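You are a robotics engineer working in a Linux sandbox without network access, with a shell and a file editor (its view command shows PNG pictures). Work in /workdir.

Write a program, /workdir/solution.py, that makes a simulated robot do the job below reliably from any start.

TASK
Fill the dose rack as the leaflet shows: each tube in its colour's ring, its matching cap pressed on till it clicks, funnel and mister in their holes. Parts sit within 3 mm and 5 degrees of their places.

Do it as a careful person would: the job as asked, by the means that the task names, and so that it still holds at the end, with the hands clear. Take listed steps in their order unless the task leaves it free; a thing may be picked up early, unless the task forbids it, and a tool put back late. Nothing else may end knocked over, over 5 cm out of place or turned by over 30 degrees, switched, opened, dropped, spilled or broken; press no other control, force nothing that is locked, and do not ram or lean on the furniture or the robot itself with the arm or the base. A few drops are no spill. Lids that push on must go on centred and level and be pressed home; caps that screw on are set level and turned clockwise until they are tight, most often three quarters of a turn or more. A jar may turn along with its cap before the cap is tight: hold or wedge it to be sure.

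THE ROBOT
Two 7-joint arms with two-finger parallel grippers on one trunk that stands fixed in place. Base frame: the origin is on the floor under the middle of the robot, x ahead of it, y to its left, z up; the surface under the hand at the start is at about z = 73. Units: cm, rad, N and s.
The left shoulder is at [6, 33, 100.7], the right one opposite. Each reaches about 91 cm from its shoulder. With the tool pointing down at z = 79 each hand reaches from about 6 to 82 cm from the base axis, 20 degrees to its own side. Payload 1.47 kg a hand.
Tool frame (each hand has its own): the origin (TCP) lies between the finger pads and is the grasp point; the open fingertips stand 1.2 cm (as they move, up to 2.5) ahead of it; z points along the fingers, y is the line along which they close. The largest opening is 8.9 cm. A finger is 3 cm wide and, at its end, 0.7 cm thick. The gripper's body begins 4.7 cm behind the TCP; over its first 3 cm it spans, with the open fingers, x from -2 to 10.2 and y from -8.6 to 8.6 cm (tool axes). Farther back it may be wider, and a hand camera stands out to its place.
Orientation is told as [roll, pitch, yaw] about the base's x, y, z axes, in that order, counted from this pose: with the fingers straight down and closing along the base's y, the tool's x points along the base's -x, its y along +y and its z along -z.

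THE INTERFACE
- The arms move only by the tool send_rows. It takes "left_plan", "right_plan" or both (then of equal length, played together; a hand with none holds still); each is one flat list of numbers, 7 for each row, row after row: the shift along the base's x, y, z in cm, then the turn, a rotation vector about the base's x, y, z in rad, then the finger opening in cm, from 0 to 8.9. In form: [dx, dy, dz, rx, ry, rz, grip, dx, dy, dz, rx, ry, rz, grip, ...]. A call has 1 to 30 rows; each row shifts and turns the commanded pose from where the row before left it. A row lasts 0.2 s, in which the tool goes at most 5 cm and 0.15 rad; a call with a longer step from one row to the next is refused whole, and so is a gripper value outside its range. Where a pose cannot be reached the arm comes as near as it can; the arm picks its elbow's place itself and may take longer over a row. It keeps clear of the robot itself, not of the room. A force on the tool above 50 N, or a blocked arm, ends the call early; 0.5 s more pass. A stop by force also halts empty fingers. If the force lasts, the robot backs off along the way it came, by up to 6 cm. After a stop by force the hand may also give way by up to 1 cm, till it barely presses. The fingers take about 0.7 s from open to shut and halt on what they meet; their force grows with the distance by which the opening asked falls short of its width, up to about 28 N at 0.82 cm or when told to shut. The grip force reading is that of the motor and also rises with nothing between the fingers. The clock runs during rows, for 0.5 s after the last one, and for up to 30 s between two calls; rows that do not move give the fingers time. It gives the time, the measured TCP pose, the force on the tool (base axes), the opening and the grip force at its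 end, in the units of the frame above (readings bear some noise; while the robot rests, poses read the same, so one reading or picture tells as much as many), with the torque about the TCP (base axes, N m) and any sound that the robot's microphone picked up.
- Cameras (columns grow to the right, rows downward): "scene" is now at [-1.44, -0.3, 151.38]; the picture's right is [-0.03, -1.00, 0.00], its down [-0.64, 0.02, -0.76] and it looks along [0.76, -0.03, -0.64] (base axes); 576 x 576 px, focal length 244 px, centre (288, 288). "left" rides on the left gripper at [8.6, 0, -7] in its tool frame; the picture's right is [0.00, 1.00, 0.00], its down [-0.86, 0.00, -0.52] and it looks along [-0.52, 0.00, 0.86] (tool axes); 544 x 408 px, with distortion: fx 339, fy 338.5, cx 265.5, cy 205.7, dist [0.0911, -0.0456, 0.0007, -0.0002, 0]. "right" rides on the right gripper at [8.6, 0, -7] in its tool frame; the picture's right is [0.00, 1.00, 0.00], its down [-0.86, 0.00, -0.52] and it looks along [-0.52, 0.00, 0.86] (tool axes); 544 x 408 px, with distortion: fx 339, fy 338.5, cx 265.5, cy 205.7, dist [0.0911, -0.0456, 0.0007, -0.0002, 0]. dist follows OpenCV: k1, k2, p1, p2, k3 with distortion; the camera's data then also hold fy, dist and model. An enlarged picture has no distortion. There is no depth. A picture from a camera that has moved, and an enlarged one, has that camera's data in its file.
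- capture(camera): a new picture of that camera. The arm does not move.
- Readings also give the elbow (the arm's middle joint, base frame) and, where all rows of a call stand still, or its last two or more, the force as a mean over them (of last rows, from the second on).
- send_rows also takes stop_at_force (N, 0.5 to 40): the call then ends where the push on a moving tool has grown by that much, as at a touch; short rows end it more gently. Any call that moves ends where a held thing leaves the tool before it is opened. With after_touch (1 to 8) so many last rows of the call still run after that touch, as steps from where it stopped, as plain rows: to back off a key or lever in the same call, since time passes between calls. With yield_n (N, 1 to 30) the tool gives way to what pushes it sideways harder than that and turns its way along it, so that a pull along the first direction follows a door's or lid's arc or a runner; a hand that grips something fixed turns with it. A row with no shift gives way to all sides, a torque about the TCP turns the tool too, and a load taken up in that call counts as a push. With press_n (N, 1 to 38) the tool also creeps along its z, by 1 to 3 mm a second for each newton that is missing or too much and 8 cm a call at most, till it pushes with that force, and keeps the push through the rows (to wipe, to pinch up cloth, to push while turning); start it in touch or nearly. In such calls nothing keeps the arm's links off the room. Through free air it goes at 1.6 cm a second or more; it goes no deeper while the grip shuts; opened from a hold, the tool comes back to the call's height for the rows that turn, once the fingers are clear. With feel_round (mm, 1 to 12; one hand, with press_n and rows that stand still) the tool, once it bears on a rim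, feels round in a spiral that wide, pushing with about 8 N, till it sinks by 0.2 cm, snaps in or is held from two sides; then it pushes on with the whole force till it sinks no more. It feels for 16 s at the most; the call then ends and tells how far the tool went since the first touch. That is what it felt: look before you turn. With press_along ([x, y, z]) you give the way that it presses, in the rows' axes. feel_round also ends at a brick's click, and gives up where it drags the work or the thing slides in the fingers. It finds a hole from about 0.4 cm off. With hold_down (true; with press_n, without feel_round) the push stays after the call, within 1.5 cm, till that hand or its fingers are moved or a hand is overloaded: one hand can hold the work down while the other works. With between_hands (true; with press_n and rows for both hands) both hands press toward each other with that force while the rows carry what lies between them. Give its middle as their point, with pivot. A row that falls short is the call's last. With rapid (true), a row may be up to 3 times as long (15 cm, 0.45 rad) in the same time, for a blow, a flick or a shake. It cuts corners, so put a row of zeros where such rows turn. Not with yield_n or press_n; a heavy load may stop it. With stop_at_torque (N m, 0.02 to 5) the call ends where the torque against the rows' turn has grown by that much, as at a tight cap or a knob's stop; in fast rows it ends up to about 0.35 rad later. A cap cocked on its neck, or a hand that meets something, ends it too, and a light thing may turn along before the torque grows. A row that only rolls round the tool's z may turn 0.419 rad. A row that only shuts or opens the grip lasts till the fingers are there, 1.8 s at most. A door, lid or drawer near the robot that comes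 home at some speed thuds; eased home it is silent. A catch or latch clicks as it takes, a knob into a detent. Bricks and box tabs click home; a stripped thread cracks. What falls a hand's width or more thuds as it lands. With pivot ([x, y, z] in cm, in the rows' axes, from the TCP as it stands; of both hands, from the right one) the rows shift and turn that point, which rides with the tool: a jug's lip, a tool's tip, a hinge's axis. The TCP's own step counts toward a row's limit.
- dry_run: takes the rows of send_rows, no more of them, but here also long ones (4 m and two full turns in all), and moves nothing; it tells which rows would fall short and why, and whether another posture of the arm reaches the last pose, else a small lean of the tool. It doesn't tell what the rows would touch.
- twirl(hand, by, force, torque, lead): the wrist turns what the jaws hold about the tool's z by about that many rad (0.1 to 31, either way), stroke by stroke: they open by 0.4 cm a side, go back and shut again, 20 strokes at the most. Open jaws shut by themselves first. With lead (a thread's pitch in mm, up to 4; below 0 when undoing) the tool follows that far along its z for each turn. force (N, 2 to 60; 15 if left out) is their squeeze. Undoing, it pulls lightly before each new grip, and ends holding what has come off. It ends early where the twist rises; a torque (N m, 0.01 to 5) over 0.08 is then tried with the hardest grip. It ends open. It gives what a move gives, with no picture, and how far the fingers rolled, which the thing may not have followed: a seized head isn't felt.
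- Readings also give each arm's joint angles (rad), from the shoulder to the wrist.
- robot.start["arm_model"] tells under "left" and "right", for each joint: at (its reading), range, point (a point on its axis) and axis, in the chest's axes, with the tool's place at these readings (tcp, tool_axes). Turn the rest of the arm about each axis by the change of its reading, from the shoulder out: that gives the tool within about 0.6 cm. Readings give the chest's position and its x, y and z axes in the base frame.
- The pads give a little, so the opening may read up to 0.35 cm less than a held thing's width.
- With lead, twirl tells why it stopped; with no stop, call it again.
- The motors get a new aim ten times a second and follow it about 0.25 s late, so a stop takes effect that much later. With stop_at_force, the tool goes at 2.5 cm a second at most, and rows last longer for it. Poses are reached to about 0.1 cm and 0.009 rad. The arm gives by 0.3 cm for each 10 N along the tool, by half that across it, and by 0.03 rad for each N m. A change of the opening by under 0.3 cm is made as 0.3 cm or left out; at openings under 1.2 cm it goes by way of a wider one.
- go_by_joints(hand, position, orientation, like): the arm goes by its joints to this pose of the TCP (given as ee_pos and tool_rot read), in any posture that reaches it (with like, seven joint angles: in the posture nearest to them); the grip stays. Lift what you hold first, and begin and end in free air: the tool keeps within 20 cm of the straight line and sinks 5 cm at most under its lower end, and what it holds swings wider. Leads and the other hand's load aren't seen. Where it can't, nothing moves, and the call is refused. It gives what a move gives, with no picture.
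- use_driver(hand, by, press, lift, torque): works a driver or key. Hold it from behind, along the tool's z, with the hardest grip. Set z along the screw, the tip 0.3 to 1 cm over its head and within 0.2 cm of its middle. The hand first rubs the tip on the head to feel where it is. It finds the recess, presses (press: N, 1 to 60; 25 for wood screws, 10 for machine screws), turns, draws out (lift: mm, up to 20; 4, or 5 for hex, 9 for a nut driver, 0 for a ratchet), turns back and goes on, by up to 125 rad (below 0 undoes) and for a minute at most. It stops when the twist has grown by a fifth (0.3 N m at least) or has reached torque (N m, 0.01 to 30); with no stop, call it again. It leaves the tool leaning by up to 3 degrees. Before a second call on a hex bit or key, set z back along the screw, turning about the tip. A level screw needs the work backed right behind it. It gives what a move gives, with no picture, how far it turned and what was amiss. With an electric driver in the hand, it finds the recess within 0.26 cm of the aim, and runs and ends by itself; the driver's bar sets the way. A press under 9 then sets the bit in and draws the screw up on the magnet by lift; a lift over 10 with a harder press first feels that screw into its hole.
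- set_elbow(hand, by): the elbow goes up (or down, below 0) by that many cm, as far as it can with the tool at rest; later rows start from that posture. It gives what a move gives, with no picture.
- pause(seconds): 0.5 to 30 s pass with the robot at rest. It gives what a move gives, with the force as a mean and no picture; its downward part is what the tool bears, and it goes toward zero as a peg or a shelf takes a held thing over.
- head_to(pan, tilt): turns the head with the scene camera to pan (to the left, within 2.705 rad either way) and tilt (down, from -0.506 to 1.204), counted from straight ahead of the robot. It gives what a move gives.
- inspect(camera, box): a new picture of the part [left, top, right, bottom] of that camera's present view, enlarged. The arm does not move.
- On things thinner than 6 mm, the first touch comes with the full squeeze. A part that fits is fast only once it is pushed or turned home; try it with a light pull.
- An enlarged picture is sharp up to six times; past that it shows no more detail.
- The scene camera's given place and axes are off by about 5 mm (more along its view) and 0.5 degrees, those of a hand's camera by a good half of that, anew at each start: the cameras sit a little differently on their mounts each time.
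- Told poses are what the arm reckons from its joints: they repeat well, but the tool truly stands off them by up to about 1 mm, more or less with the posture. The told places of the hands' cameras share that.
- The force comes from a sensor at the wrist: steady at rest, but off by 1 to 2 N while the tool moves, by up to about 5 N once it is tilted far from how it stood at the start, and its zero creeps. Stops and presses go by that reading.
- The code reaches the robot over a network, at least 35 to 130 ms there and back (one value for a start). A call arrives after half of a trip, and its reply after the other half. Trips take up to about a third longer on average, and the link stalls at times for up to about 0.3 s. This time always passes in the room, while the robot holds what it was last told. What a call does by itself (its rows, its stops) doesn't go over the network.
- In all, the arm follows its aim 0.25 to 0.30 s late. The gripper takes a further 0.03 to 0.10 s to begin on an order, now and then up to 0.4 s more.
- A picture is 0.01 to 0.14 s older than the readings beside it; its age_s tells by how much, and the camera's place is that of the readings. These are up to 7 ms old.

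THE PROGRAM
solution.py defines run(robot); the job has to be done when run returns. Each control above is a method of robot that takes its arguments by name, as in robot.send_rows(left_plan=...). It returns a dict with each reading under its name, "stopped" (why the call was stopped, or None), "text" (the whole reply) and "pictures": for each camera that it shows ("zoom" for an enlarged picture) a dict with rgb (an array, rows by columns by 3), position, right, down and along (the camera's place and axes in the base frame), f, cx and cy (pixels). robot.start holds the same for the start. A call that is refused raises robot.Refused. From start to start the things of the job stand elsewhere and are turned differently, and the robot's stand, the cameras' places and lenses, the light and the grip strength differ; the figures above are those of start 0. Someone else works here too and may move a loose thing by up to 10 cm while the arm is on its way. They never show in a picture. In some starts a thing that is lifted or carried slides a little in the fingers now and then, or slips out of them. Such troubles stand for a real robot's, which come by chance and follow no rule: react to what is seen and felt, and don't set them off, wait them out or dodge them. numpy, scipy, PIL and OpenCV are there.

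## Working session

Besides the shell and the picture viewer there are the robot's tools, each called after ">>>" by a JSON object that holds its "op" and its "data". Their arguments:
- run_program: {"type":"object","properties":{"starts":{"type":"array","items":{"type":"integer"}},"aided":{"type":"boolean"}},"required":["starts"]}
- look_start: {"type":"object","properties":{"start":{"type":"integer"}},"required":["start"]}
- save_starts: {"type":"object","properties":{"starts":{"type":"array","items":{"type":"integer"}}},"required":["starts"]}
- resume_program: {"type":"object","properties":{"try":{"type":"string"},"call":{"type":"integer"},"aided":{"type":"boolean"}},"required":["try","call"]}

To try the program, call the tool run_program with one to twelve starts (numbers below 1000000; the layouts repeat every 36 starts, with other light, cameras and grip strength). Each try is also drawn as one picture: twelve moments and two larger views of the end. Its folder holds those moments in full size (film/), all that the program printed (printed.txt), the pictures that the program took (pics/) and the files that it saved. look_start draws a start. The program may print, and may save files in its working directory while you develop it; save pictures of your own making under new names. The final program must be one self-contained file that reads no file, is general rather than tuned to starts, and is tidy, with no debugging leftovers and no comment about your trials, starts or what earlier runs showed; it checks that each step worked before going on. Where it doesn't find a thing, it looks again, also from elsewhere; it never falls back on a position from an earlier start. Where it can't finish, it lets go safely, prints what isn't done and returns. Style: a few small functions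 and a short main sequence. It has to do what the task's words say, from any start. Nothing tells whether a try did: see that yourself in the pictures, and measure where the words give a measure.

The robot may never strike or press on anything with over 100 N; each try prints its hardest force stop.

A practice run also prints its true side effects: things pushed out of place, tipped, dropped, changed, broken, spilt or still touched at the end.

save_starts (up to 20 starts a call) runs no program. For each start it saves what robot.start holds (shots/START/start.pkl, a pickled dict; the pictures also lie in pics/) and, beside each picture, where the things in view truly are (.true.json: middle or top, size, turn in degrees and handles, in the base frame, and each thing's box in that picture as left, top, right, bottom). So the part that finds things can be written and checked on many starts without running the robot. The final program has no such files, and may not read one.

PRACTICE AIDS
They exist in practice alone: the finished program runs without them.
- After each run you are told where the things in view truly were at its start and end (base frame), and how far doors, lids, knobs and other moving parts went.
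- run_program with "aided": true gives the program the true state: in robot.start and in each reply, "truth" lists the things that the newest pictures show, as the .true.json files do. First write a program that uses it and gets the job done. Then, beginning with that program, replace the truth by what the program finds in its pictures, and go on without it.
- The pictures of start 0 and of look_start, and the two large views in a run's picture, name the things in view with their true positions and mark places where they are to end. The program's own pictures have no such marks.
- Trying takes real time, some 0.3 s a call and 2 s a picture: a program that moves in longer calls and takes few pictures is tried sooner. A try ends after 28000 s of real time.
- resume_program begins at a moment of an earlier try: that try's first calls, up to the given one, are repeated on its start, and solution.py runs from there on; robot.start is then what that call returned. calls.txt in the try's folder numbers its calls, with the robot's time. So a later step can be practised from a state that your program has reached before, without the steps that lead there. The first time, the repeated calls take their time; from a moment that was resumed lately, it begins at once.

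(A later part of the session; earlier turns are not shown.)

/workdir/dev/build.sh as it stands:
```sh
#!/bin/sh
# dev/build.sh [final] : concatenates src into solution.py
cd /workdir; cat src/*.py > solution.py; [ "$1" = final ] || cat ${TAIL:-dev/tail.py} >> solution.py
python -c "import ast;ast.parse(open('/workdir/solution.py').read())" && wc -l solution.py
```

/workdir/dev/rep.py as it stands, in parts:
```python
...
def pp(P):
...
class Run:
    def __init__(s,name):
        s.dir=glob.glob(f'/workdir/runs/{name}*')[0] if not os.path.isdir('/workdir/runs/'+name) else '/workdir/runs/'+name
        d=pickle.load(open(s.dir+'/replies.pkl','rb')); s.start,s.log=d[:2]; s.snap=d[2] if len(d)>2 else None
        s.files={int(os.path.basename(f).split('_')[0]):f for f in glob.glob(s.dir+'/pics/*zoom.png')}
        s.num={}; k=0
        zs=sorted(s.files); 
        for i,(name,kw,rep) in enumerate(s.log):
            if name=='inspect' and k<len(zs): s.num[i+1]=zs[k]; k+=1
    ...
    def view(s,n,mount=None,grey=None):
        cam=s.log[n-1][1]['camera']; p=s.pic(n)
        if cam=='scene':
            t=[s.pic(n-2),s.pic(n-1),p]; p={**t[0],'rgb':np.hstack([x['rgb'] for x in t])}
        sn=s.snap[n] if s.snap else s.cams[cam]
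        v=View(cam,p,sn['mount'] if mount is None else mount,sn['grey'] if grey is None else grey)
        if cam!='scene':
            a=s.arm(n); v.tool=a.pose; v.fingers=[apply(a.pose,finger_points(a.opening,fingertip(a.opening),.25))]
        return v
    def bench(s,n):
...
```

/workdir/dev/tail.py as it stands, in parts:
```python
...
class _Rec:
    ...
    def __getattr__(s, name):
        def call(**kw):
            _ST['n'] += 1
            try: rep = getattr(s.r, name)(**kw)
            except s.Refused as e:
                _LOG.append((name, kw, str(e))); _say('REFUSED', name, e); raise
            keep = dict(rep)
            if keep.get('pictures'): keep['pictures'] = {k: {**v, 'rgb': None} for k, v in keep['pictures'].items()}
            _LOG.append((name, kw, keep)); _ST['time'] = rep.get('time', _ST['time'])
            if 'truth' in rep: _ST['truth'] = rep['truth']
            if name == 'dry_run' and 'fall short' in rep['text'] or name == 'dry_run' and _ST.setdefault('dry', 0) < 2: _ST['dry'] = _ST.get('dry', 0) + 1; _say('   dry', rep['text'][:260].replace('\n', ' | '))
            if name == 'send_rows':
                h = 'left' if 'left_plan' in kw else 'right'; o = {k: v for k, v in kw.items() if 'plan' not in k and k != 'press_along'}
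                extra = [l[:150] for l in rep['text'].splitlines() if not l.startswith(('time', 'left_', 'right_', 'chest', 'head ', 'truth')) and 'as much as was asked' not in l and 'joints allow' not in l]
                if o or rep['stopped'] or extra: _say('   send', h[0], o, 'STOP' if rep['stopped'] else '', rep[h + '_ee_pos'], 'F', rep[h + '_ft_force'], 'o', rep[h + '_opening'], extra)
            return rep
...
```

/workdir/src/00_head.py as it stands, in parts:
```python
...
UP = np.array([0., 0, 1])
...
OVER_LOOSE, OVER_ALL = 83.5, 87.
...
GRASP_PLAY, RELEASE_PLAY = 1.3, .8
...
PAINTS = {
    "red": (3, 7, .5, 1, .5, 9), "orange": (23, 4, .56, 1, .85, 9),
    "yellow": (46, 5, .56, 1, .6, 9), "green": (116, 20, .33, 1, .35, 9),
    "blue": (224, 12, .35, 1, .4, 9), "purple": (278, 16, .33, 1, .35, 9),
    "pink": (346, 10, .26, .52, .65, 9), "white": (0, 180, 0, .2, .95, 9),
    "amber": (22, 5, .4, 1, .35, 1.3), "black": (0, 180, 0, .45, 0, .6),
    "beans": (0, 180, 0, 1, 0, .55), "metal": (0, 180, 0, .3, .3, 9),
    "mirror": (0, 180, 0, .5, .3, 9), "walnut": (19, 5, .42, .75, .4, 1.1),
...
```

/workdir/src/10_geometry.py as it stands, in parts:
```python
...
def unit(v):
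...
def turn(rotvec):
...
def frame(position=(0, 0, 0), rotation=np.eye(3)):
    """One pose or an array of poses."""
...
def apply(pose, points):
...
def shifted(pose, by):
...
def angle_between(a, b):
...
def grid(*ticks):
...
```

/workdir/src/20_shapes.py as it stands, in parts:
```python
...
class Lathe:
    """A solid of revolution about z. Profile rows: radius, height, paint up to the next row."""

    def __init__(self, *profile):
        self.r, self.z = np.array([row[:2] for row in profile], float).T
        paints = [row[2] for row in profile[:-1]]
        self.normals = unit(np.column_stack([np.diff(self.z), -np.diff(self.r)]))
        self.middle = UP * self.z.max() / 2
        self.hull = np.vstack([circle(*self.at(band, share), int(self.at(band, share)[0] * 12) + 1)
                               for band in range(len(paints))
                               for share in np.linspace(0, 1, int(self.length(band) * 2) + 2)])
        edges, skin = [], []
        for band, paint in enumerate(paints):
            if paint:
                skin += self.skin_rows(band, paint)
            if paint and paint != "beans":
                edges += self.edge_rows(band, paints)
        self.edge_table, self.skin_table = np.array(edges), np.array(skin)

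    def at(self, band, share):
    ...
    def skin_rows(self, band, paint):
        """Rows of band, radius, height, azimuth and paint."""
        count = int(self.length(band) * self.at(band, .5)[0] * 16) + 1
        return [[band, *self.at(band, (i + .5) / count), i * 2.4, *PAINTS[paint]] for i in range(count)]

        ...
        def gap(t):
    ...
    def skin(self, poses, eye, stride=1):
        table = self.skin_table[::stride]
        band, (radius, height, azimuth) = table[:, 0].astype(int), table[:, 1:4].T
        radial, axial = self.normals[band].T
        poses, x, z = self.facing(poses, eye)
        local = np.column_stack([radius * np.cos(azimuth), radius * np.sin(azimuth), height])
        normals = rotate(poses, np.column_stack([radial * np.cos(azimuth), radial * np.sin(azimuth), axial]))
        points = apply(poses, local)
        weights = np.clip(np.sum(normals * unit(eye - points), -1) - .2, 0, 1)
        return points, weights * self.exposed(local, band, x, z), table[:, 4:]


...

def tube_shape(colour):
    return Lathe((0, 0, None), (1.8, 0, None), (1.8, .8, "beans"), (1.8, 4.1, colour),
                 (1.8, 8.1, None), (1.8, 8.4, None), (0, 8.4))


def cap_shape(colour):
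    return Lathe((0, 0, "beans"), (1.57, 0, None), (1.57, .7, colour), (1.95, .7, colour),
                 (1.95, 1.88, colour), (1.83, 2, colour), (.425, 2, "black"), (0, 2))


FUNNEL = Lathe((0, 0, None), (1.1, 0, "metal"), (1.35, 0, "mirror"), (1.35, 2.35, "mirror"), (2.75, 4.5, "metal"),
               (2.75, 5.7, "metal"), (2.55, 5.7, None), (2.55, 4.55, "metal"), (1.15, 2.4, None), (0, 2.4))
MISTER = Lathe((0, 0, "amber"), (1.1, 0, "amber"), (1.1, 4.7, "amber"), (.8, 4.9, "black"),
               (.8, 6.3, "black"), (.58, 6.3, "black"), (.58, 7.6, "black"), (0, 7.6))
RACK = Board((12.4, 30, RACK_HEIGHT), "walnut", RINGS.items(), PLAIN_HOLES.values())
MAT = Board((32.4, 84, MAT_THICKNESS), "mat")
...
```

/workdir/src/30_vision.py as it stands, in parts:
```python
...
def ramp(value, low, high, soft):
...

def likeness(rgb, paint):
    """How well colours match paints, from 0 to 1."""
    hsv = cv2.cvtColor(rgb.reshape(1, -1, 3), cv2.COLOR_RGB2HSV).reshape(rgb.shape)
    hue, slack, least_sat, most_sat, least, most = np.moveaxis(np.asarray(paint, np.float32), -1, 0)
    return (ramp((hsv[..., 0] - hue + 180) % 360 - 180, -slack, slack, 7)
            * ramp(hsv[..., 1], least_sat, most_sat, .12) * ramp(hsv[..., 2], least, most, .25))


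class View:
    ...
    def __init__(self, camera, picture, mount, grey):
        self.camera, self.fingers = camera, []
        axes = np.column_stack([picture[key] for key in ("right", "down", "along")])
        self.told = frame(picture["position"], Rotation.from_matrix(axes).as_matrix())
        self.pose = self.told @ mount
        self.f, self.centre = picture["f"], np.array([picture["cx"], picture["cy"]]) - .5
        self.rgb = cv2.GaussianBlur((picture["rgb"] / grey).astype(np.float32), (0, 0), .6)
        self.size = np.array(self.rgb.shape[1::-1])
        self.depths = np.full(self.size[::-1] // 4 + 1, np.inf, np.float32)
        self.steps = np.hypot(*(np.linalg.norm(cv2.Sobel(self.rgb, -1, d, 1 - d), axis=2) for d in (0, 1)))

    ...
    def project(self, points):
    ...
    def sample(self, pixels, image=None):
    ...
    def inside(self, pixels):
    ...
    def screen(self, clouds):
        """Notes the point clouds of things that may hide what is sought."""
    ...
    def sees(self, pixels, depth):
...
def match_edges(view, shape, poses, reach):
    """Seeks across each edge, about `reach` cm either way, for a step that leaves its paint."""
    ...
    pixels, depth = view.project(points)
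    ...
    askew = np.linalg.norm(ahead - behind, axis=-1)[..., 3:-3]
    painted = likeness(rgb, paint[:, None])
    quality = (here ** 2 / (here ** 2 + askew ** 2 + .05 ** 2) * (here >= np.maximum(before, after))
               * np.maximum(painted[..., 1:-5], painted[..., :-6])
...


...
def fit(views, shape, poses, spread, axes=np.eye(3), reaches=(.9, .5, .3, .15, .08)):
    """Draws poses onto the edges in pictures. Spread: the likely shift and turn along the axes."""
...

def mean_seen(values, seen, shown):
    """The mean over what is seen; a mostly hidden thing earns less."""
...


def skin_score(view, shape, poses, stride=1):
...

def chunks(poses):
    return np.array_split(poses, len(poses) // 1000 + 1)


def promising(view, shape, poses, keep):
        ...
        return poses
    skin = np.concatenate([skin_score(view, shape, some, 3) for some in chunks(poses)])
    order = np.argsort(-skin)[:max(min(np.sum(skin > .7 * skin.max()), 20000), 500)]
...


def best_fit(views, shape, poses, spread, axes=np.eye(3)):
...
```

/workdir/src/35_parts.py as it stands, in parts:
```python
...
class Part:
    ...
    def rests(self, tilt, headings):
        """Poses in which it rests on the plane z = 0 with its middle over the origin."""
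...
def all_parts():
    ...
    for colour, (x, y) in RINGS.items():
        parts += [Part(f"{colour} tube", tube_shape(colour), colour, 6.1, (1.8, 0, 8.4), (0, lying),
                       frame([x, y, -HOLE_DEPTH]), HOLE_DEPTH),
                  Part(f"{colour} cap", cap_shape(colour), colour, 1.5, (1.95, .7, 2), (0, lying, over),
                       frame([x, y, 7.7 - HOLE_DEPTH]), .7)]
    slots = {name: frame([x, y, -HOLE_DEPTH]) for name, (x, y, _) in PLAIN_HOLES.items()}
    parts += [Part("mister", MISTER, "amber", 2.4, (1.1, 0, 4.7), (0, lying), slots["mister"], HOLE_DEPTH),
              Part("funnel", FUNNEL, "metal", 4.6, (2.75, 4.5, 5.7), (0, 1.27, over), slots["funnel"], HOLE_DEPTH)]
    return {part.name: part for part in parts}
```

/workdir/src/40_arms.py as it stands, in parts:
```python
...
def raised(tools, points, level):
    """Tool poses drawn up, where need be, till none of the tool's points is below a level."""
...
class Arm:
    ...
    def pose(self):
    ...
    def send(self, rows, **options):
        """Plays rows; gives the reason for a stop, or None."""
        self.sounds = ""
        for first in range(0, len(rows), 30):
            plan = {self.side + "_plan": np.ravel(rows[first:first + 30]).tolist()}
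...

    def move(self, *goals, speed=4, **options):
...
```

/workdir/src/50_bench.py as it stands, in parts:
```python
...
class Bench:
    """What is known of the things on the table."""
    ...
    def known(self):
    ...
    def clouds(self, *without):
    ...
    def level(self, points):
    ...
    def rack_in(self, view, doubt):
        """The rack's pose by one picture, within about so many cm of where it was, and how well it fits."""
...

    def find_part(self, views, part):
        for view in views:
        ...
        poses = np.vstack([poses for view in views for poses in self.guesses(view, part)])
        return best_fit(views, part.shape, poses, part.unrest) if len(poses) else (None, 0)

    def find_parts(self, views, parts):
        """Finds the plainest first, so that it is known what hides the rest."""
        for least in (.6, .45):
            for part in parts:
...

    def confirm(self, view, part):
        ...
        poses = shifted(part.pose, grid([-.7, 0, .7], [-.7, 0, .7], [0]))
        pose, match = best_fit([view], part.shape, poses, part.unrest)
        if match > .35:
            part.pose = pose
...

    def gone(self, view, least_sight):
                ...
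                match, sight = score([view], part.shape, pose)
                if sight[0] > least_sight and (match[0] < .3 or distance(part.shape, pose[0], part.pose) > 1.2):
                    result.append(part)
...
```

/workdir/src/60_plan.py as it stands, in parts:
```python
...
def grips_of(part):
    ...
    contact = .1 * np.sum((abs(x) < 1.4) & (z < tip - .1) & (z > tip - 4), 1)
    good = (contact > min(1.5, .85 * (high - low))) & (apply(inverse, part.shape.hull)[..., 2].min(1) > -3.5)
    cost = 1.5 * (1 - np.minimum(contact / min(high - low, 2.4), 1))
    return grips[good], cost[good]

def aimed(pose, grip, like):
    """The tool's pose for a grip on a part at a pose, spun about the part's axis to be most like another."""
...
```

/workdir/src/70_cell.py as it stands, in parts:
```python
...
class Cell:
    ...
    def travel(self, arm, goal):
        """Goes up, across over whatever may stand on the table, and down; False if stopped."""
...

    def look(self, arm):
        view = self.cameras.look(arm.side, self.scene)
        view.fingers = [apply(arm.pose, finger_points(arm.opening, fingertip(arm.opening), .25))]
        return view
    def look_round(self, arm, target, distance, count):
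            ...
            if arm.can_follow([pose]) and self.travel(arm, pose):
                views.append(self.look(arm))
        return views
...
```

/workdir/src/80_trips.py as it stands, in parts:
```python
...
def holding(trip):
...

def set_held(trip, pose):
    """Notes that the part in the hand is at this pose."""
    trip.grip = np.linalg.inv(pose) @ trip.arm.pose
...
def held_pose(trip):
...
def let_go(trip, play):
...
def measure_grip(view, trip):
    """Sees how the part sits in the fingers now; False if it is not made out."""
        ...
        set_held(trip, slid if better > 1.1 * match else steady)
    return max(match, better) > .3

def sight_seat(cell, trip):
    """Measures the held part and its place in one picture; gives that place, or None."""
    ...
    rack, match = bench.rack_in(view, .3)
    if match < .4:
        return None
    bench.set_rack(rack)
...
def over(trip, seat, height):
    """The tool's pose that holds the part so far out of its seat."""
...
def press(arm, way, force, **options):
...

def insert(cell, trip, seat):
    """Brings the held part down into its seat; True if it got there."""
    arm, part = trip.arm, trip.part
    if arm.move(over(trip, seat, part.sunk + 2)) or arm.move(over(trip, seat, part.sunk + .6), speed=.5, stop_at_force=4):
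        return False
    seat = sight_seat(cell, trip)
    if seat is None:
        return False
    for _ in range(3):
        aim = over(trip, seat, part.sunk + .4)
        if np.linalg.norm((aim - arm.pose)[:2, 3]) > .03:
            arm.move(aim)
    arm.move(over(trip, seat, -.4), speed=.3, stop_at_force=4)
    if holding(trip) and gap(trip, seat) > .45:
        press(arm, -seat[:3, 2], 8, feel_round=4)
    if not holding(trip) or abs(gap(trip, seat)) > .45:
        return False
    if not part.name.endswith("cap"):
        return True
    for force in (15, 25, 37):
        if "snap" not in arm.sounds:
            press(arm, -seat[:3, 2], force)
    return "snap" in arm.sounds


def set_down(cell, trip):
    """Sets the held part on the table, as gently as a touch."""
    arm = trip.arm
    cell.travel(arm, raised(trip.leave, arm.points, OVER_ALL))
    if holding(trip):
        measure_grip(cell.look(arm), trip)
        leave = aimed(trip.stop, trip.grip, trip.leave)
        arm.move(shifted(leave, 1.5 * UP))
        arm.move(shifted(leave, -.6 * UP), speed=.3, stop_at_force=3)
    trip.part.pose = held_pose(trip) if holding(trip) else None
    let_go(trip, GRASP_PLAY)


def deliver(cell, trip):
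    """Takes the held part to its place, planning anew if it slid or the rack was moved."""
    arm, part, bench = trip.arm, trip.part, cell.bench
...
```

```bash
cd /workdir && python - <<'EOF'
def sub(p,*pairs):
    s=open(p).read()
    for a,b in pairs:
        assert a in s,(p,a); s=s.replace(a,b)
    open(p,'w').write(s)
def between(p,a,b,new):
    s=open(p).read(); i=s.index(a); j=s.index(b,i) if b else len(s); open(p,'w').write(s[:i]+new+s[j:])
open('/workdir/dev/ed.py','w').write('''def sub(p,*pairs):
    p='/workdir/'+p; s=open(p).read()
    for a,b in pairs:
        assert a in s,(p,a); s=s.replace(a,b)
    open(p,'w').write(s)
def between(p,a,b,new):
    p='/workdir/'+p; s=open(p).read(); i=s.index(a); j=s.index(b,i) if b else len(s); open(p,'w').write(s[:i]+new+s[j:])
''')
between('src/20_shapes.py','def tube_shape','RACK = ','''def tube_shape(colour):
    return Lathe((0, 0, None), (1.8, 0, None), (1.8, .8, "beans"), (1.8, 4.3, colour),
                 (1.8, 8.1, "glass"), (0, 8.1), rim=8.4)


def cap_shape(colour):
    return Lathe((0, 0, "plug"), (1.57, 0, None), (1.57, .72, colour), (1.94, .72, colour),
                 (1.94, 1.92, colour), (1.82, 2.03, colour), (.44, 2.03, "black"), (0, 2.03))


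FUNNEL = Lathe((0, 0, None), (1.1, 0, "metal"), (1.35, 0, "mirror"), (1.35, 2.55, "mirror"), (2.8, 4.6, "metal"),
               (2.8, 5.67, "metal"), (2.56, 5.67, None), (2.56, 4.6, "metal"), (1.1, 2.55, None), (0, 2.55))
MISTER = Lathe((0, 0, "amber"), (1.08, 0, "amber"), (1.08, 5, "amber"), (.8, 5.15, "black"),
               (.8, 6.35, "black"), (.59, 6.35, "black"), (.59, 7.52, "black"), (0, 7.52))
''')
sub('src/20_shapes.py',
('''    """A solid of revolution about z. Profile rows: radius, height, paint up to the next row."""

    def __init__(self, *profile):''','''    """A solid of revolution about z. Profile rows: radius, height, paint up to the next row.

    A clear rim may stand above the profile. Glass shows only edges; beans and plugs show none.
    """

    def __init__(self, *profile, rim=0):'''),
("self.middle = UP * self.z.max() / 2","self.middle = UP * max(self.z.max(), rim) / 2"),
('''        edges, skin = [], []
        for band, paint in enumerate(paints):
            if paint:
''','''        self.hull[self.hull[:, 2] > self.z.max() - .01, 2] = 2 * self.middle[2]
        edges, skin = [], []
        for band, paint in enumerate(paints):
            if paint not in (None, "glass"):
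'''),
('if paint and paint != "beans":','if paint not in (None, "beans", "plug"):'),
('''        """Rows of band, radius, height, azimuth and paint."""''','''        """Rows of band, radius, height, azimuth, how squarely it has to be seen, and paint."""'''),
('''        return [[band, *self.at(band, (i + .5) / count), i * 2.4, *PAINTS[paint]] for i in range(count)]''',
'''        least = .45 if paint == "beans" else .2
        return [[band, *self.at(band, (i + .5) / count), i * 2.4, least, *PAINTS[paint]] for i in range(count)]'''),
("band, (radius, height, azimuth) = table[:, 0].astype(int), table[:, 1:4].T","band, (radius, height, azimuth, least) = table[:, 0].astype(int), table[:, 1:5].T"),
("weights = np.clip(np.sum(normals * unit(eye - points), -1) - .2, 0, 1)","weights = np.maximum(np.sum(normals * unit(eye - points), -1) - least, 0) / (1 - least)"),
("x, z), table[:, 4:]","x, z), table[:, 5:]"))
sub('src/00_head.py',('''"beans": (0, 180, 0, 1, 0, .55),''','''"beans": (0, 180, 0, 1, 0, .55), "plug": (0, 180, 0, 1, 0, .55), "glass": (0, 180, 0, 1, 0, 9),
   '''))
sub('src/35_parts.py',("colour, 6.1,","colour, 6.2,"),("(1.95, .7, 2)","(1.94, .72, 2)"),("(1.1, 0, 4.7)","(1.08, 0, 5)"),("(2.75, 4.5, 5.7), (0, 1.27, over)","(2.8, 4.6, 5.67), (0, 1.265, over)"))
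sub('src/30_vision.py',
('''def likeness(rgb, paint):
    """How well colours match paints, from 0 to 1."""''','''def likeness(rgb, paint, shade=1):
    """How well colours match paints, from 0 to 1, where shade may dim them."""'''),
("ramp(hsv[..., 2], least, most, .25))","ramp(hsv[..., 2], least * shade, most, .25 * shade))"),
("self.camera, self.fingers = camera, []","self.camera, self.fingers, self.shade = camera, [], 1"),
("painted = likeness(rgb, paint[:, None])","painted = likeness(rgb, paint[:, None], view.shade)"),
("(here ** 2 / (here ** 2 + askew ** 2 + .05 ** 2)","(here ** 2 / (here ** 2 + askew ** 2 + (.05 * view.shade) ** 2)"))
between('src/30_vision.py','def mean_seen','def chunks','''def mean_seen(*samples):
    """The mean of what pictures show, from (values, seen, shown) for each; a mostly hidden thing earns less."""
    earned, seen, shown = np.moveaxis([[np.sum(values * seen, -1), seen.sum(-1), shown.sum(-1)]
                                       for values, seen, shown in samples], 1, 0)
    return earned.sum(0) / np.maximum(np.maximum(seen.sum(0), .35 * shown.max(0)), 1e-6)


def skin_samples(view, shape, poses, stride=1):
    points, weights, paint = shape.skin(poses, view.eye, stride)
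    pixels, depth = view.project(points)
    return likeness(view.sample(pixels), paint, view.shade), weights * view.sees(pixels, depth), weights


def score(views, shape, poses):
    """How well poses explain pictures (0 to 1), and the most of a thing that any of them has in sight."""
    found = [match_edges(view, shape, poses, .08) for view in views]
    edges = [(f.quality / (1 + (f.offsets / f.slack) ** 4), f.seen, f.shown) for f in found]
    skins = [skin_samples(view, shape, poses) for view in views]
    sights = [[seen.sum(-1) / np.maximum(shown.sum(-1), 3) for _, seen, shown in some] for some in (edges, skins)]
    return mean_seen(*edges) * mean_seen(*skins), np.min(sights, 0).max(0)


def outline_score(view, shape, poses, busy):
    points, _, shown, _ = shape.edges(poses, view.eye, 5)
    pixels, depth = view.project(points)
    return mean_seen((view.sample(pixels, busy), shown & view.sees(pixels, depth), shown))


''')
sub('src/30_vision.py',("skin_score(view, shape, some, 3)","mean_seen(skin_samples(view, shape, some, 3))"))
sub('src/50_bench.py',
('''        return best_fit(views, part.shape, poses, part.unrest) if len(poses) else (None, 0)''','''        return self.refit(views, part, poses) if len(poses) else (None, 0)'''),
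("pose, match = best_fit([view], part.shape, poses, part.unrest)","pose, match = self.refit([view], part, poses)"),
('''    def find_part(self''','''    def settled(self, part, pose):
        """The nearest pose in which a part rests flat on the ground."""
        axis, centre = pose[:3, 2], apply(pose, part.shape.middle)
        tilt = min(part.tilts, key=lambda tilt: abs(tilt - angle_between(axis, UP)))
        spot = frame([*centre[:2], self.level(centre)], turn(np.arctan2(axis[1], axis[0]) * UP))
        return spot @ part.rests(tilt, 1)[0]

    def refit(self, views, part, poses):
        """The best fit near these poses: flat on the ground, unless the pictures say otherwise."""
        loose, loose_match = best_fit(views, part.shape, poses, part.unrest)
        flat, match = best_fit(views, part.shape, self.settled(part, loose)[None], [.7, .7, .03, .003, .003, .1])
        cloud = apply(flat, part.shape.hull)
        possible = np.mean(self.level(cloud) > cloud[:, 2] + .3) < .02
        return (flat, match) if possible and match > .87 * loose_match else (loose, loose_match)

    def find_part(self'''))
sub('src/70_cell.py',('''    def look(self, arm):
        view = self.cameras.look(arm.side, self.scene)
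''','''    def look(self, arm, shade=.4):
        view = self.cameras.look(arm.side, self.scene)
        view.shade = shade
'''),("views.append(self.look(arm))","views.append(self.look(arm, .75))"))
sub('src/60_plan.py',('''    good = (contact > min(1.5, .85 * (high - low))) & (apply(inverse, part.shape.hull)[..., 2].min(1) > -3.5)
    cost = 1.5 * (1 - np.minimum(contact / min(high - low, 2.4), 1))
''','''    depth = -apply(inverse, part.shape.hull)[..., 2].min(1)
    good = (contact > min(1.5, .85 * (high - low))) & (depth < 3.5)
    cost = 1.5 * (1 - np.minimum(contact / min(high - low, 2.4), 1)) + .25 * np.maximum(depth, 0)
'''))
sub('src/40_arms.py',('''        self.sounds = ""
        for first''','''        for first'''))
between('src/80_trips.py','def insert','def deliver','''def insert(cell, trip, seat):
    """Brings the held part down into its seat; True if it got there."""
    arm, part = trip.arm, trip.part
    arm.move(over(trip, seat, part.sunk + 1.5))
    if arm.move(over(trip, seat, part.sunk + .6), speed=.5, stop_at_force=4):
        return False
    seat = sight_seat(cell, trip)
    if seat is None:
        return False
    arm.sounds, down = "", -seat[:3, 2]
    arm.move(over(trip, seat, part.sunk + .3))
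    arm.move(over(trip, seat, -.5), speed=.3, stop_at_force=4)
    if holding(trip) and gap(trip, seat) > part.sunk - .3:
        press(arm, down, 8, feel_round=4)
    if holding(trip) and .3 < gap(trip, seat) < part.sunk - .3:
        press(arm, down, 10)
    if not holding(trip) or gap(trip, seat) > .45:
        return False
    if not part.name.endswith("cap"):
        return True
    for force in (16, 27, 38):
        if "snap" not in arm.sounds:
            press(arm, down, force)
    return "snap" in arm.sounds


def set_down(cell, trip):
    """Sets the held part on the table, as gently as a touch."""
    arm = trip.arm
    cell.travel(arm, raised(trip.leave, arm.points, OVER_ALL))
    if holding(trip):
        measure_grip(cell.look(arm), trip)
        leave = aimed(trip.stop, trip.grip, trip.leave)
        arm.move(shifted(leave, 1.5 * UP))
        arm.move(shifted(leave, -2 * UP), speed=.3, stop_at_force=3)
    trip.part.pose = cell.bench.settled(trip.part, held_pose(trip)) if holding(trip) else None
    let_go(trip, GRASP_PLAY)


''')
sub('dev/tail.py',("            _ST['n'] += 1\n","            _ST['n'] += 1\n            if _ST['time'] > 1500: raise KeyboardInterrupt('dev time limit')\n"))
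sub('dev/rep.py',("a=s.arm(n); v.tool=a.pose;","a=s.arm(n); v.shade=.4 if a.opening<8.5 else .75; v.tool=a.pose;"))
EOF
cat > /tmp/a.py <<'EOF'
exec(open('/workdir/dev/rep.py').read())
R=Run('009'); R.cams,rack,mat,leaf=pickle.load(open('/workdir/mine/cams009b.pkl','rb'))
b=Bench(); b.rack,b.mat,b.leaflet=rack,mat,leaf
vs=[R.view(n) for n in (29,32,36)]
t=time.time()
for least in (.6,.45):
  for p in b.parts.values():
    if p.pose is None:
        P,m=b.find_part(vs,p); print(p.name,pp(P),round(m,2)); p.pose=P if m>least else None
print(time.time()-t)
for n,name in ((62,'orange tube'),(77,'orange tube'),(169,'purple tube'),(206,'purple tube'),(228,'green tube'),(653,'pink tube'),(690,'yellow tube'),(738,'red tube'),(610,'orange cap'),(1272,'mister'),(1309,'funnel')):
    v=R.view(n); p=b.parts[name]; v.screen(b.clouds(p)+v.fingers)
    P,m=b.refit([v],p,shifted(p.pose,grid([-.7,0,.7],[-.7,0,.7],[0]))); o=[]
    for q in b.known():
        if v.inside(v.project(q.centre)[0]) and n<700:
            v.screen(b.clouds(q)+v.fingers); Q=fit([v],q.shape,q.pose[None],np.multiply(q.unrest,.4),reaches=(.5,.2,.1)); mm,s=score([v],q.shape,Q); o.append(f'{q.name} {mm[0]:.2f}/{s[0]:.2f}')
    print(n,name,pp(P),round(m,2),o)
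class T: pass
for g,name,ms in ((80,'orange tube',(83,86,89,97,100)),(209,'purple tube',(211,215)),(231,'green tube',(233,236,240)),(717,'yellow tube',(719,722,725)),(741,'red tube',(743,747)),(1275,'mister',(1277,1280)),(1312,'funnel',(1314,1317)),(613,'orange cap',(615,618))):
    for m in ms:
        while m not in R.num: m+=1
        v=R.view(m); t=T(); t.part=b.parts[name]; t.arm=R.arm(m); t.grip=np.linalg.inv(t.part.pose)@R.arm(g,v.camera).pose
        F=[]; bf=best_fit; best_fit=lambda *a:(F.append(bf(*a)),F[-1])[1]; g0=pp(np.linalg.inv(t.grip)); measure_grip(v,t); best_fit=bf
        print(m,name,g0,'|',*[f"{pp(np.linalg.inv(t.arm.pose)@f[0])} {f[1]:.2f} |" for f in F],'rack',round(b.rack_in(v,.3)[1],2),score([v],RACK,rack[None])[1])
EOF
python /tmp/a.py
```

```text
white tube [68.11 17.63 74.07] tilt0.1 az5 0.5
white cap [ 54.06 -42.98  74.03] tilt0.0 az-27 0.56
orange tube [ 63.15 -29.46  74.11] tilt0.1 az-107 0.76
orange cap [53.55 30.43 74.06] tilt0.0 az-158 0.63
purple tube [ 80.79 -30.59  74.08] tilt0.1 az-18 0.55
purple cap [61.4  25.23 74.08] tilt0.0 az-157 0.64
green tube [70.53 37.76 73.06] tilt0.1 az-8 0.5
green cap [ 47.33 -39.17  72.99] tilt0.0 az-169 0.67
pink tube [73.12 -9.56 74.13] tilt0.1 az-46 0.65
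pink cap [ 61.61 -36.61  74.05] tilt0.0 az23 0.66
blue tube [ 71.19 -29.75  74.08] tilt0.1 az11 0.51
blue cap [48.73 22.23 73.05] tilt6.5 az-175 0.86
yellow tube [80.09  4.7  74.01] tilt0.1 az19 0.81
yellow cap [ 54.16 -29.07  74.01] tilt0.0 az-13 0.73
red tube [ 75.34 -21.38  74.16] tilt0.2 az31 0.75
red cap [50.55  6.91 74.06] tilt0.0 az51 0.83
mister [77.25 22.35 74.05] tilt0.0 az-164 0.57
funnel [ 63.03 -44.93  74.03] tilt0.2 az-180 0.61
white tube [68.11 17.63 74.07] tilt0.1 az5 0.5
white cap [ 54.06 -42.98  74.03] tilt0.0 az-27 0.56
purple tube [ 80.79 -30.59  74.08] tilt0.1 az-18 0.55
green tube [70.53 37.76 73.06] tilt0.1 az-8 0.5
blue tube [ 71.19 -29.75  74.08] tilt0.1 az11 0.51
mister [77.25 22.34 74.03] tilt0.0 az171 0.58
22.785142421722412
62 orange tube [ 63.17 -29.45  73.99] tilt0.0 az-30 0.88 ['white cap 0.59/1.00', 'orange tube 0.88/1.00', 'green cap 0.10/0.17', 'pink cap 0.66/1.00', 'blue tube 0.00/0.00', 'yellow cap 0.78/0.28']
77 orange tube [ 63.2  -29.4   74.03] tilt0.1 az-76 0.84 ['white cap 0.00/0.01', 'orange tube 0.84/0.64', 'green cap 0.72/0.45', 'pink cap 0.94/0.50', 'blue tube 0.78/1.00', 'yellow cap 0.82/1.00', 'funnel 0.24/0.30']
169 purple tube [ 80.8  -30.46  74.02] tilt0.1 az-129 0.58 ['purple tube 0.57/0.51', 'blue tube 0.68/0.74', 'red tube 0.73/0.57']
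206 purple tube [ 80.75 -30.38  74.03] tilt0.1 az-169 0.68 ['purple tube 0.67/1.00', 'blue tube 0.67/0.70', 'yellow tube 0.75/0.83', 'red tube 0.83/0.89']
228 green tube [70.53 37.72 73.02] tilt0.1 az-125 0.73 ['orange cap 0.00/0.00', 'purple cap 0.46/1.00', 'green tube 0.73/1.00', 'blue cap 0.00/0.00', 'mister 0.71/0.67']
653 pink tube [73.11 -9.56 74.03] tilt0.1 az-131 0.23 ['pink tube 0.23/0.39', 'red tube 0.84/0.70']
690 yellow tube [79.73  4.75 73.99] tilt0.1 az-103 0.83 ['purple tube 0.00/0.26', 'pink tube 0.65/0.87', 'yellow tube 0.83/1.00', 'red tube 0.37/0.19']
738 red tube [ 75.4  -21.32  74.03] tilt0.1 az-135 0.71 []
610 orange cap [53.44 30.18 73.97] tilt0.0 az-77 0.88 ['orange cap 0.88/1.00', 'purple cap 0.00/0.01', 'blue cap 0.00/0.00']
1272 mister [77.19 22.31 73.99] tilt0.1 az-108 0.66 []
1309 funnel [ 63.07 -44.61  73.96] tilt0.0 az-66 0.74 []
83 orange tube [-0.61 -0.1   6.22] tilt170.8 az2 | [-0.58  0.04  6.28] tilt170.7 az2 0.89 | [-0.57  0.04  6.27] tilt170.6 az2 0.89 | rack 0.36 [0.66]
86 orange tube [-0.61 -0.1   6.22] tilt170.8 az2 | [-0.54 -0.02  6.32] tilt170.7 az2 0.89 | [-0.54 -0.01  6.32] tilt170.7 az2 0.89 | rack 0.54 [0.69]
89 orange tube [-0.61 -0.1   6.22] tilt170.8 az2 | [-0.55 -0.04  6.3 ] tilt170.8 az2 0.85 | [-0.55 -0.03  6.31] tilt170.9 az2 0.85 | rack 0.56 [0.5]
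97 orange tube [-0.61 -0.1   6.22] tilt170.8 az2 | [-0.57  0.05  6.28] tilt170.5 az2 0.88 | [-0.59  0.05  6.28] tilt170.3 az2 0.89 | rack 0.37 [0.66]
100 orange tube [-0.61 -0.1   6.22] tilt170.8 az2 | [-0.59  0.04  6.29] tilt170.5 az2 0.85 | [-0.58  0.06  6.17] tilt169.9 az1 0.86 | rack 0.43 [0.5]
212 purple tube [ 1.69 -0.2   6.67] tilt157.3 az180 | [ 1.58 -0.04  6.78] tilt157.3 az179 0.81 | [ 1.58 -0.06  6.78] tilt157.3 az179 0.83 | rack 0.79 [0.75]
215 purple tube [ 1.69 -0.2   6.67] tilt157.3 az180 | [ 1.57 -0.02  6.8 ] tilt157.3 az179 0.78 | [ 1.56 -0.04  6.8 ] tilt157.4 az179 0.78 | rack 0.79 [0.75]
233 green tube [0.14 0.1  6.24] tilt179.1 az-164 | [0.07 0.   6.26] tilt179.0 az-155 0.78 | [0.07 0.01 6.26] tilt179.0 az-151 0.78 | rack 0.6 [0.44]Traceback (most recent call last):
  File "/tmp/a.py", line 22, in <module>
    v=R.view(m); t=T(); t.part=b.parts[name]; t.arm=R.arm(m); t.grip=np.linalg.inv(t.part.pose)@R.arm(g,v.camera).pose
  File "<string>", line 26, in view
  File "<string>", line 16, in pic
KeyError: 'zoom'
```

```bash
cd /workdir && sed -i "s/s.num={}; k=0/s.num={}; k=0/" dev/rep.py && cat >> dev/rep.py <<'EOF'
def hsv_stats(v,shape,P,out,key=''):
    pts,w,paint=shape.skin(P[None],v.eye); px,d=v.project(pts); ok=((w>.15)&v.sees(px,d))[0]
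    hsv=cv2.cvtColor(v.sample(px[0]).reshape(1,-1,3),cv2.COLOR_RGB2HSV)[0]
    for name,pt in PAINTS.items():
        m=ok&(paint==pt).all(1)
        if m.sum()>3 and name!='plug':
            h=(hsv[m,0]-pt[0]+180)%360-180+pt[0]; out.setdefault((name,key),[]).append([np.median(h),np.median(hsv[m,1]),np.median(hsv[m,2])])
def show_stats(out):
    for k,v in sorted(out.items()):
        q=np.percentile(v,[3,50,97],axis=0).T; print(f'{k[0]:7}{k[1]:10} n{len(v):3} h',q[0].round(),'s',q[1],'v',q[2],PAINTS[k[0]])
EOF
python - <<'EOF'
exec(open('/workdir/dev/ed.py').read())
sub('src/80_trips.py',("    if match < .4:\n        return None","    if match < .25:\n        return None"),("> .3:\n        set_held","> .25:\n        set_held"),("return max(match, better) > .3","return max(match, better) > .25"))
sub('src/50_bench.py',("match > .35","match > .2"),("match[0] < .3 or","match[0] < .2 or"),("for least in (.6, .45)","for least in (.55, .4)"))
EOF
dev/build.sh
```

```text
1495 solution.py
```

>>> {"op": "run_program", "data": {"starts": [3,9,10]}}

```text
start 3: the program ran to its end; ended at 1503 s after 984 calls; force stops 0; side effects: bc tube red is still touched; picture: runs/010_start3/film.png
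truly, at the start (base frame, cm): walnut dose rack middle [56.5, -2.5, 75.7], turned -90.0 degrees; red dose tube middle [62.9, -30.2, 78.2], turned 102.0 degrees; yellow dose tube middle [73.9, -0.9, 78.2], turned 179.0 degrees; blue dose tube middle [61.4, -22.8, 78.2], turned -159.0 degrees; pink dose tube middle [72.6, 4.3, 78.2], turned -83.0 degrees; green dose tube middle [66.4, 39.2, 78.2], turned 173.0 degrees; purple dose tube middle [75.2, -21.8, 78.2], turned -178.0 degrees; orange dose tube middle [71.4, -15.1, 78.2], turned 106.0 degrees; white dose tube middle [69.6, 26.5, 78.2], turned 150.0 degrees; bean funnel middle [70.9, -39.3, 76.8], turned 162.0 degrees; bean mister middle [61.5, 43.9, 76.8], turned 109.0 degrees; red tube cap middle [47.1, 36.2, 75.0], turned 1.0 degrees; yellow tube cap middle [50.4, -39.3, 75.0], turned 153.0 degrees; blue tube cap middle [55.8, 34.8, 75.0], turned -8.0 degrees; pink tube cap middle [48.7, -30.4, 75.0], turned -128.0 degrees; green tube cap middle [41.5, -37.8, 74.0], turned 146.0 degrees
truly, at the end (base frame, cm): walnut dose rack middle [56.5, -2.5, 75.7], turned -90.0 degrees; red dose tube middle [32.2, -53.8, 97.8], turned 53.0 degrees; yellow dose tube middle [53.6, 3.4, 79.5], turned 57.0 degrees; blue dose tube middle [53.5, -2.3, 79.5], turned -86.0 degrees; pink dose tube middle [53.6, -7.9, 79.5], turned 35.0 degrees; green dose tube middle [59.6, 9.2, 79.5], turned 144.0 degrees; purple dose tube middle [59.6, 3.4, 79.5], turned -78.0 degrees; orange dose tube middle [59.6, -2.3, 79.5], turned -179.0 degrees; white dose tube middle [59.6, -8.0, 79.5], turned 126.0 degrees; bean funnel middle [70.9, -39.3, 76.8], turned 162.0 degrees; bean mister middle [61.5, 43.9, 76.8], turned 109.0 degrees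; red tube cap middle [47.1, 36.2, 75.0], turned 1.0 degrees; yellow tube cap middle [50.4, -39.3, 75.0], turned 153.0 degrees; blue tube cap middle [55.8, 34.8, 75.0], turned -8.0 degrees; pink tube cap middle [48.7, -30.4, 75.0], turned -128.0 degrees; green tube cap middle [59.6, 9.2, 84.0], turned -114.0 degrees
scene")) or bench.find_rack(view)
                             ~~~~~~~~~~~~~~~~~^^^^^^^^^
  File "solution.py", line 1463, in g
    r = f(*a, **k); after(r, *a, **k); return r
  File "solution.py", line 735, in look
    picture = self.picture(name)
  File "solution.py", line 730, in picture
    tiles = [self.zoom(name, [left + i * side, top, left + (i + 1) * side, top + side]) for i in range(3)]
             ~~~~~~~~~^^^^^^^^^^^^^^^^^^^^^^^^^^^^^^^^^^^^^^^^^^^^^^^^^^^^^^^^^^^^^^^^^
  File "solution.py", line 721, in zoom
    return self.robot.inspect(camera=name, box=[int(v) for v in box])["pictures"]["zoom"]
           ~~~~~~~~~~~~~~~~~~^^^^^^^^^^^^^^^^^^^^^^^^^^^^^^^^^^^^^^^^
  File "solution.py", line 1445, in call
    if _ST['time'] > 1500: raise KeyboardInterrupt('dev time limit')
                           ^^^^^^^^^^^^^^^^^^^^^^^^^^^^^^^^^^^^^^^^^
KeyboardInterrupt: dev time limit

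start 9: the program ran to its end; ended at 1500 s after 884 calls; force stops 0; side effects: bc cap red on the floor; picture: runs/010_start9/film.png
truly, at the start (base frame, cm): walnut dose rack middle [56.5, -7.5, 75.7], turned -90.0 degrees; red dose tube middle [70.3, -34.6, 78.2], turned 43.0 degrees; yellow dose tube middle [70.8, -14.6, 78.2], turned -174.0 degrees; blue dose tube middle [66.0, -19.7, 78.2], turned -90.0 degrees; pink dose tube middle [66.7, 12.8, 78.2], turned -173.0 degrees; green dose tube middle [62.8, 39.0, 77.2], turned -26.0 degrees; purple dose tube middle [76.5, -33.7, 78.2], turned 70.0 degrees; orange dose tube middle [62.6, -26.4, 78.2], turned 103.0 degrees; white dose tube middle [67.4, 32.0, 78.2], turned -41.0 degrees; bean funnel middle [76.0, -43.0, 76.8], turned -177.0 degrees; bean mister middle [65.4, 24.2, 77.8], turned 79.0 degrees; red tube cap middle [54.7, 27.4, 75.0], turned -122.0 degrees; yellow tube cap middle [42.6, -29.1, 74.0], turned -3.0 degrees; blue tube cap middle [45.1, 17.3, 75.0], turned -91.0 degrees; pink tube cap middle [54.5, -44.2, 75.0], turned 85.0 degrees; green tube cap middle [49.2, -31.3, 75.0], turned 84.0 degrees
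truly, at the end (base frame, cm): walnut dose rack middle [56.5, -7.5, 75.7], turned -90.0 degrees; red dose tube middle [53.5, 4.1, 79.5], turned 88.0 degrees; yellow dose tube middle [53.6, -1.6, 79.5], turned 138.0 degrees; blue dose tube middle [53.6, -7.3, 79.5], turned 174.0 degrees; pink dose tube middle [53.6, -12.9, 79.5], turned 111.0 degrees; green dose tube middle [59.6, 4.2, 79.5], turned -178.0 degrees; orange dose tube middle [59.6, -7.3, 79.5], turned -4.0 degrees; white dose tube middle [62.6, -15.3, 79.3], turned 92.0 degrees; bean funnel middle [39.4, -2.7, 75.1], turned -60.0 degrees; bean mister middle [53.4, -19.1, 79.1], turned -150.0 degrees; red tube cap middle [-10.0, 72.1, 1.0], turned 84.0 degrees; yellow tube cap middle [53.6, -1.6, 84.0], turned -83.0 degrees; blue tube cap middle [53.6, -7.3, 84.0], turned -39.0 degrees; pink tube cap middle [53.6, -12.9, 84.0], turned -88.0 degrees; purple tube cap middle [39.2, 18.9, 74.0], turned -33.0 degrees; orange tube cap middle [59.6, -7.3, 84.0], turned -132.0 degrees
^^^^^^^^^^^
  File "solution.py", line 1419, in run
    if fetch(cell, trip):
       ~~~~~^^^^^^^^^^^^
  File "solution.py", line 1487, in <lambda>
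    _G[_n] = (lambda f: lambda c, t: (_ST.update(trip=t), f(c, t))[1])(_G[_n])
                                                          ~^^^^^^
  File "solution.py", line 1463, in g
    r = f(*a, **k); after(r, *a, **k); return r
  File "solution.py", line 1290, in fetch
    arm.set_grip(0)
    ~~~~~~~~~~~~^^^
  File "solution.py", line 702, in set_grip
    self.send([[0, 0, 0, 0, 0, 0, opening]])
    ~~~~~~~~~^^^^^^^^^^^^^^^^^^^^^^^^^^^^^^^
  File "solution.py", line 690, in send
    reply = self.robot.send_rows(**plan, **options)
  File "solution.py", line 1445, in call
    if _ST['time'] > 1500: raise KeyboardInterrupt('dev time limit')
                           ^^^^^^^^^^^^^^^^^^^^^^^^^^^^^^^^^^^^^^^^^
KeyboardInterrupt: dev time limit

start 10: the program ran to its end; ended at 1500 s after 908 calls; force stops 1, the hardest at 177 N; side effects: bc tube red is still touched; picture: runs/010_start10/film.png
truly, at the start (base frame, cm): walnut dose rack middle [51.4, -13.8, 75.7], turned 47.0 degrees; red dose tube middle [68.0, -41.5, 78.2], turned 99.0 degrees; yellow dose tube middle [70.9, -4.8, 78.2], turned -146.0 degrees; blue dose tube middle [73.8, -41.3, 78.2], turned 83.0 degrees; pink dose tube middle [72.4, 10.6, 78.2], turned -111.0 degrees; green dose tube middle [74.2, 27.8, 78.2], turned -67.0 degrees; purple dose tube middle [74.8, -31.0, 78.2], turned 166.0 degrees; orange dose tube middle [64.0, -35.5, 78.2], turned 0.0 degrees; white dose tube middle [65.3, 28.4, 78.2], turned -80.0 degrees; bean funnel middle [59.1, -52.6, 76.8], turned 118.0 degrees; bean mister middle [80.5, 20.6, 76.8], turned -123.0 degrees; red tube cap middle [55.8, 26.1, 75.0], turned -156.0 degrees; yellow tube cap middle [42.0, -35.3, 74.0], turned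 -95.0 degrees; blue tube cap middle [41.7, 11.2, 74.0], turned -68.0 degrees; pink tube cap middle [51.2, -42.1, 75.0], turned 2.0 degrees; green tube cap middle [56.7, -34.0, 75.0], turned -90.0 degrees
truly, at the end (base frame, cm): walnut dose rack middle [50.6, -11.8, 75.7], turned 53.0 degrees; red dose tube middle [46.0, -22.8, 82.1], turned 33.0 degrees; yellow dose tube middle [49.4, -18.3, 79.5], turned -56.0 degrees; blue dose tube middle [52.8, -13.8, 79.5], turned -153.0 degrees; pink dose tube middle [56.2, -9.2, 79.5], turned -154.0 degrees; green dose tube middle [30.9, -3.1, 74.8], turned 117.0 degrees; purple dose tube middle [44.6, -14.6, 79.5], turned 100.0 degrees; orange dose tube middle [48.1, -10.2, 79.5], turned -63.0 degrees; white dose tube middle [51.5, -5.5, 79.5], turned -49.0 degrees; bean funnel middle [59.1, -52.6, 76.8], turned 118.0 degrees; bean mister middle [80.5, 20.6, 76.8], turned -123.0 degrees; red tube cap middle [55.8, 26.1, 75.0], turned -156.0 degrees; yellow tube cap middle [42.0, -35.3, 74.0], turned -95.0 degrees; blue tube cap middle [41.7, 11.2, 74.0], turned -68.0 degrees; pink tube cap middle [51.2, -42.1, 75.0], turned 2.0 degrees; green tube cap middle [56.2, -34.0, 75.0], turned -94.0 degrees
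part, cell.look(trip.arm)
                                               ~~~~~~~~~^^^^^^^^^^
  File "solution.py", line 1192, in look
    view = self.cameras.look(arm.side, self.scene)
  File "solution.py", line 1463, in g
    r = f(*a, **k); after(r, *a, **k); return r
  File "solution.py", line 735, in look
    picture = self.picture(name)
  File "solution.py", line 727, in picture
    return self.zoom(name, [0, 0, width, height])
           ~~~~~~~~~^^^^^^^^^^^^^^^^^^^^^^^^^^^^^
  File "solution.py", line 721, in zoom
    return self.robot.inspect(camera=name, box=[int(v) for v in box])["pictures"]["zoom"]
           ~~~~~~~~~~~~~~~~~~^^^^^^^^^^^^^^^^^^^^^^^^^^^^^^^^^^^^^^^^
  File "solution.py", line 1445, in call
    if _ST['time'] > 1500: raise KeyboardInterrupt('dev time limit')
                           ^^^^^^^^^^^^^^^^^^^^^^^^^^^^^^^^^^^^^^^^^
KeyboardInterrupt: dev time limit
```

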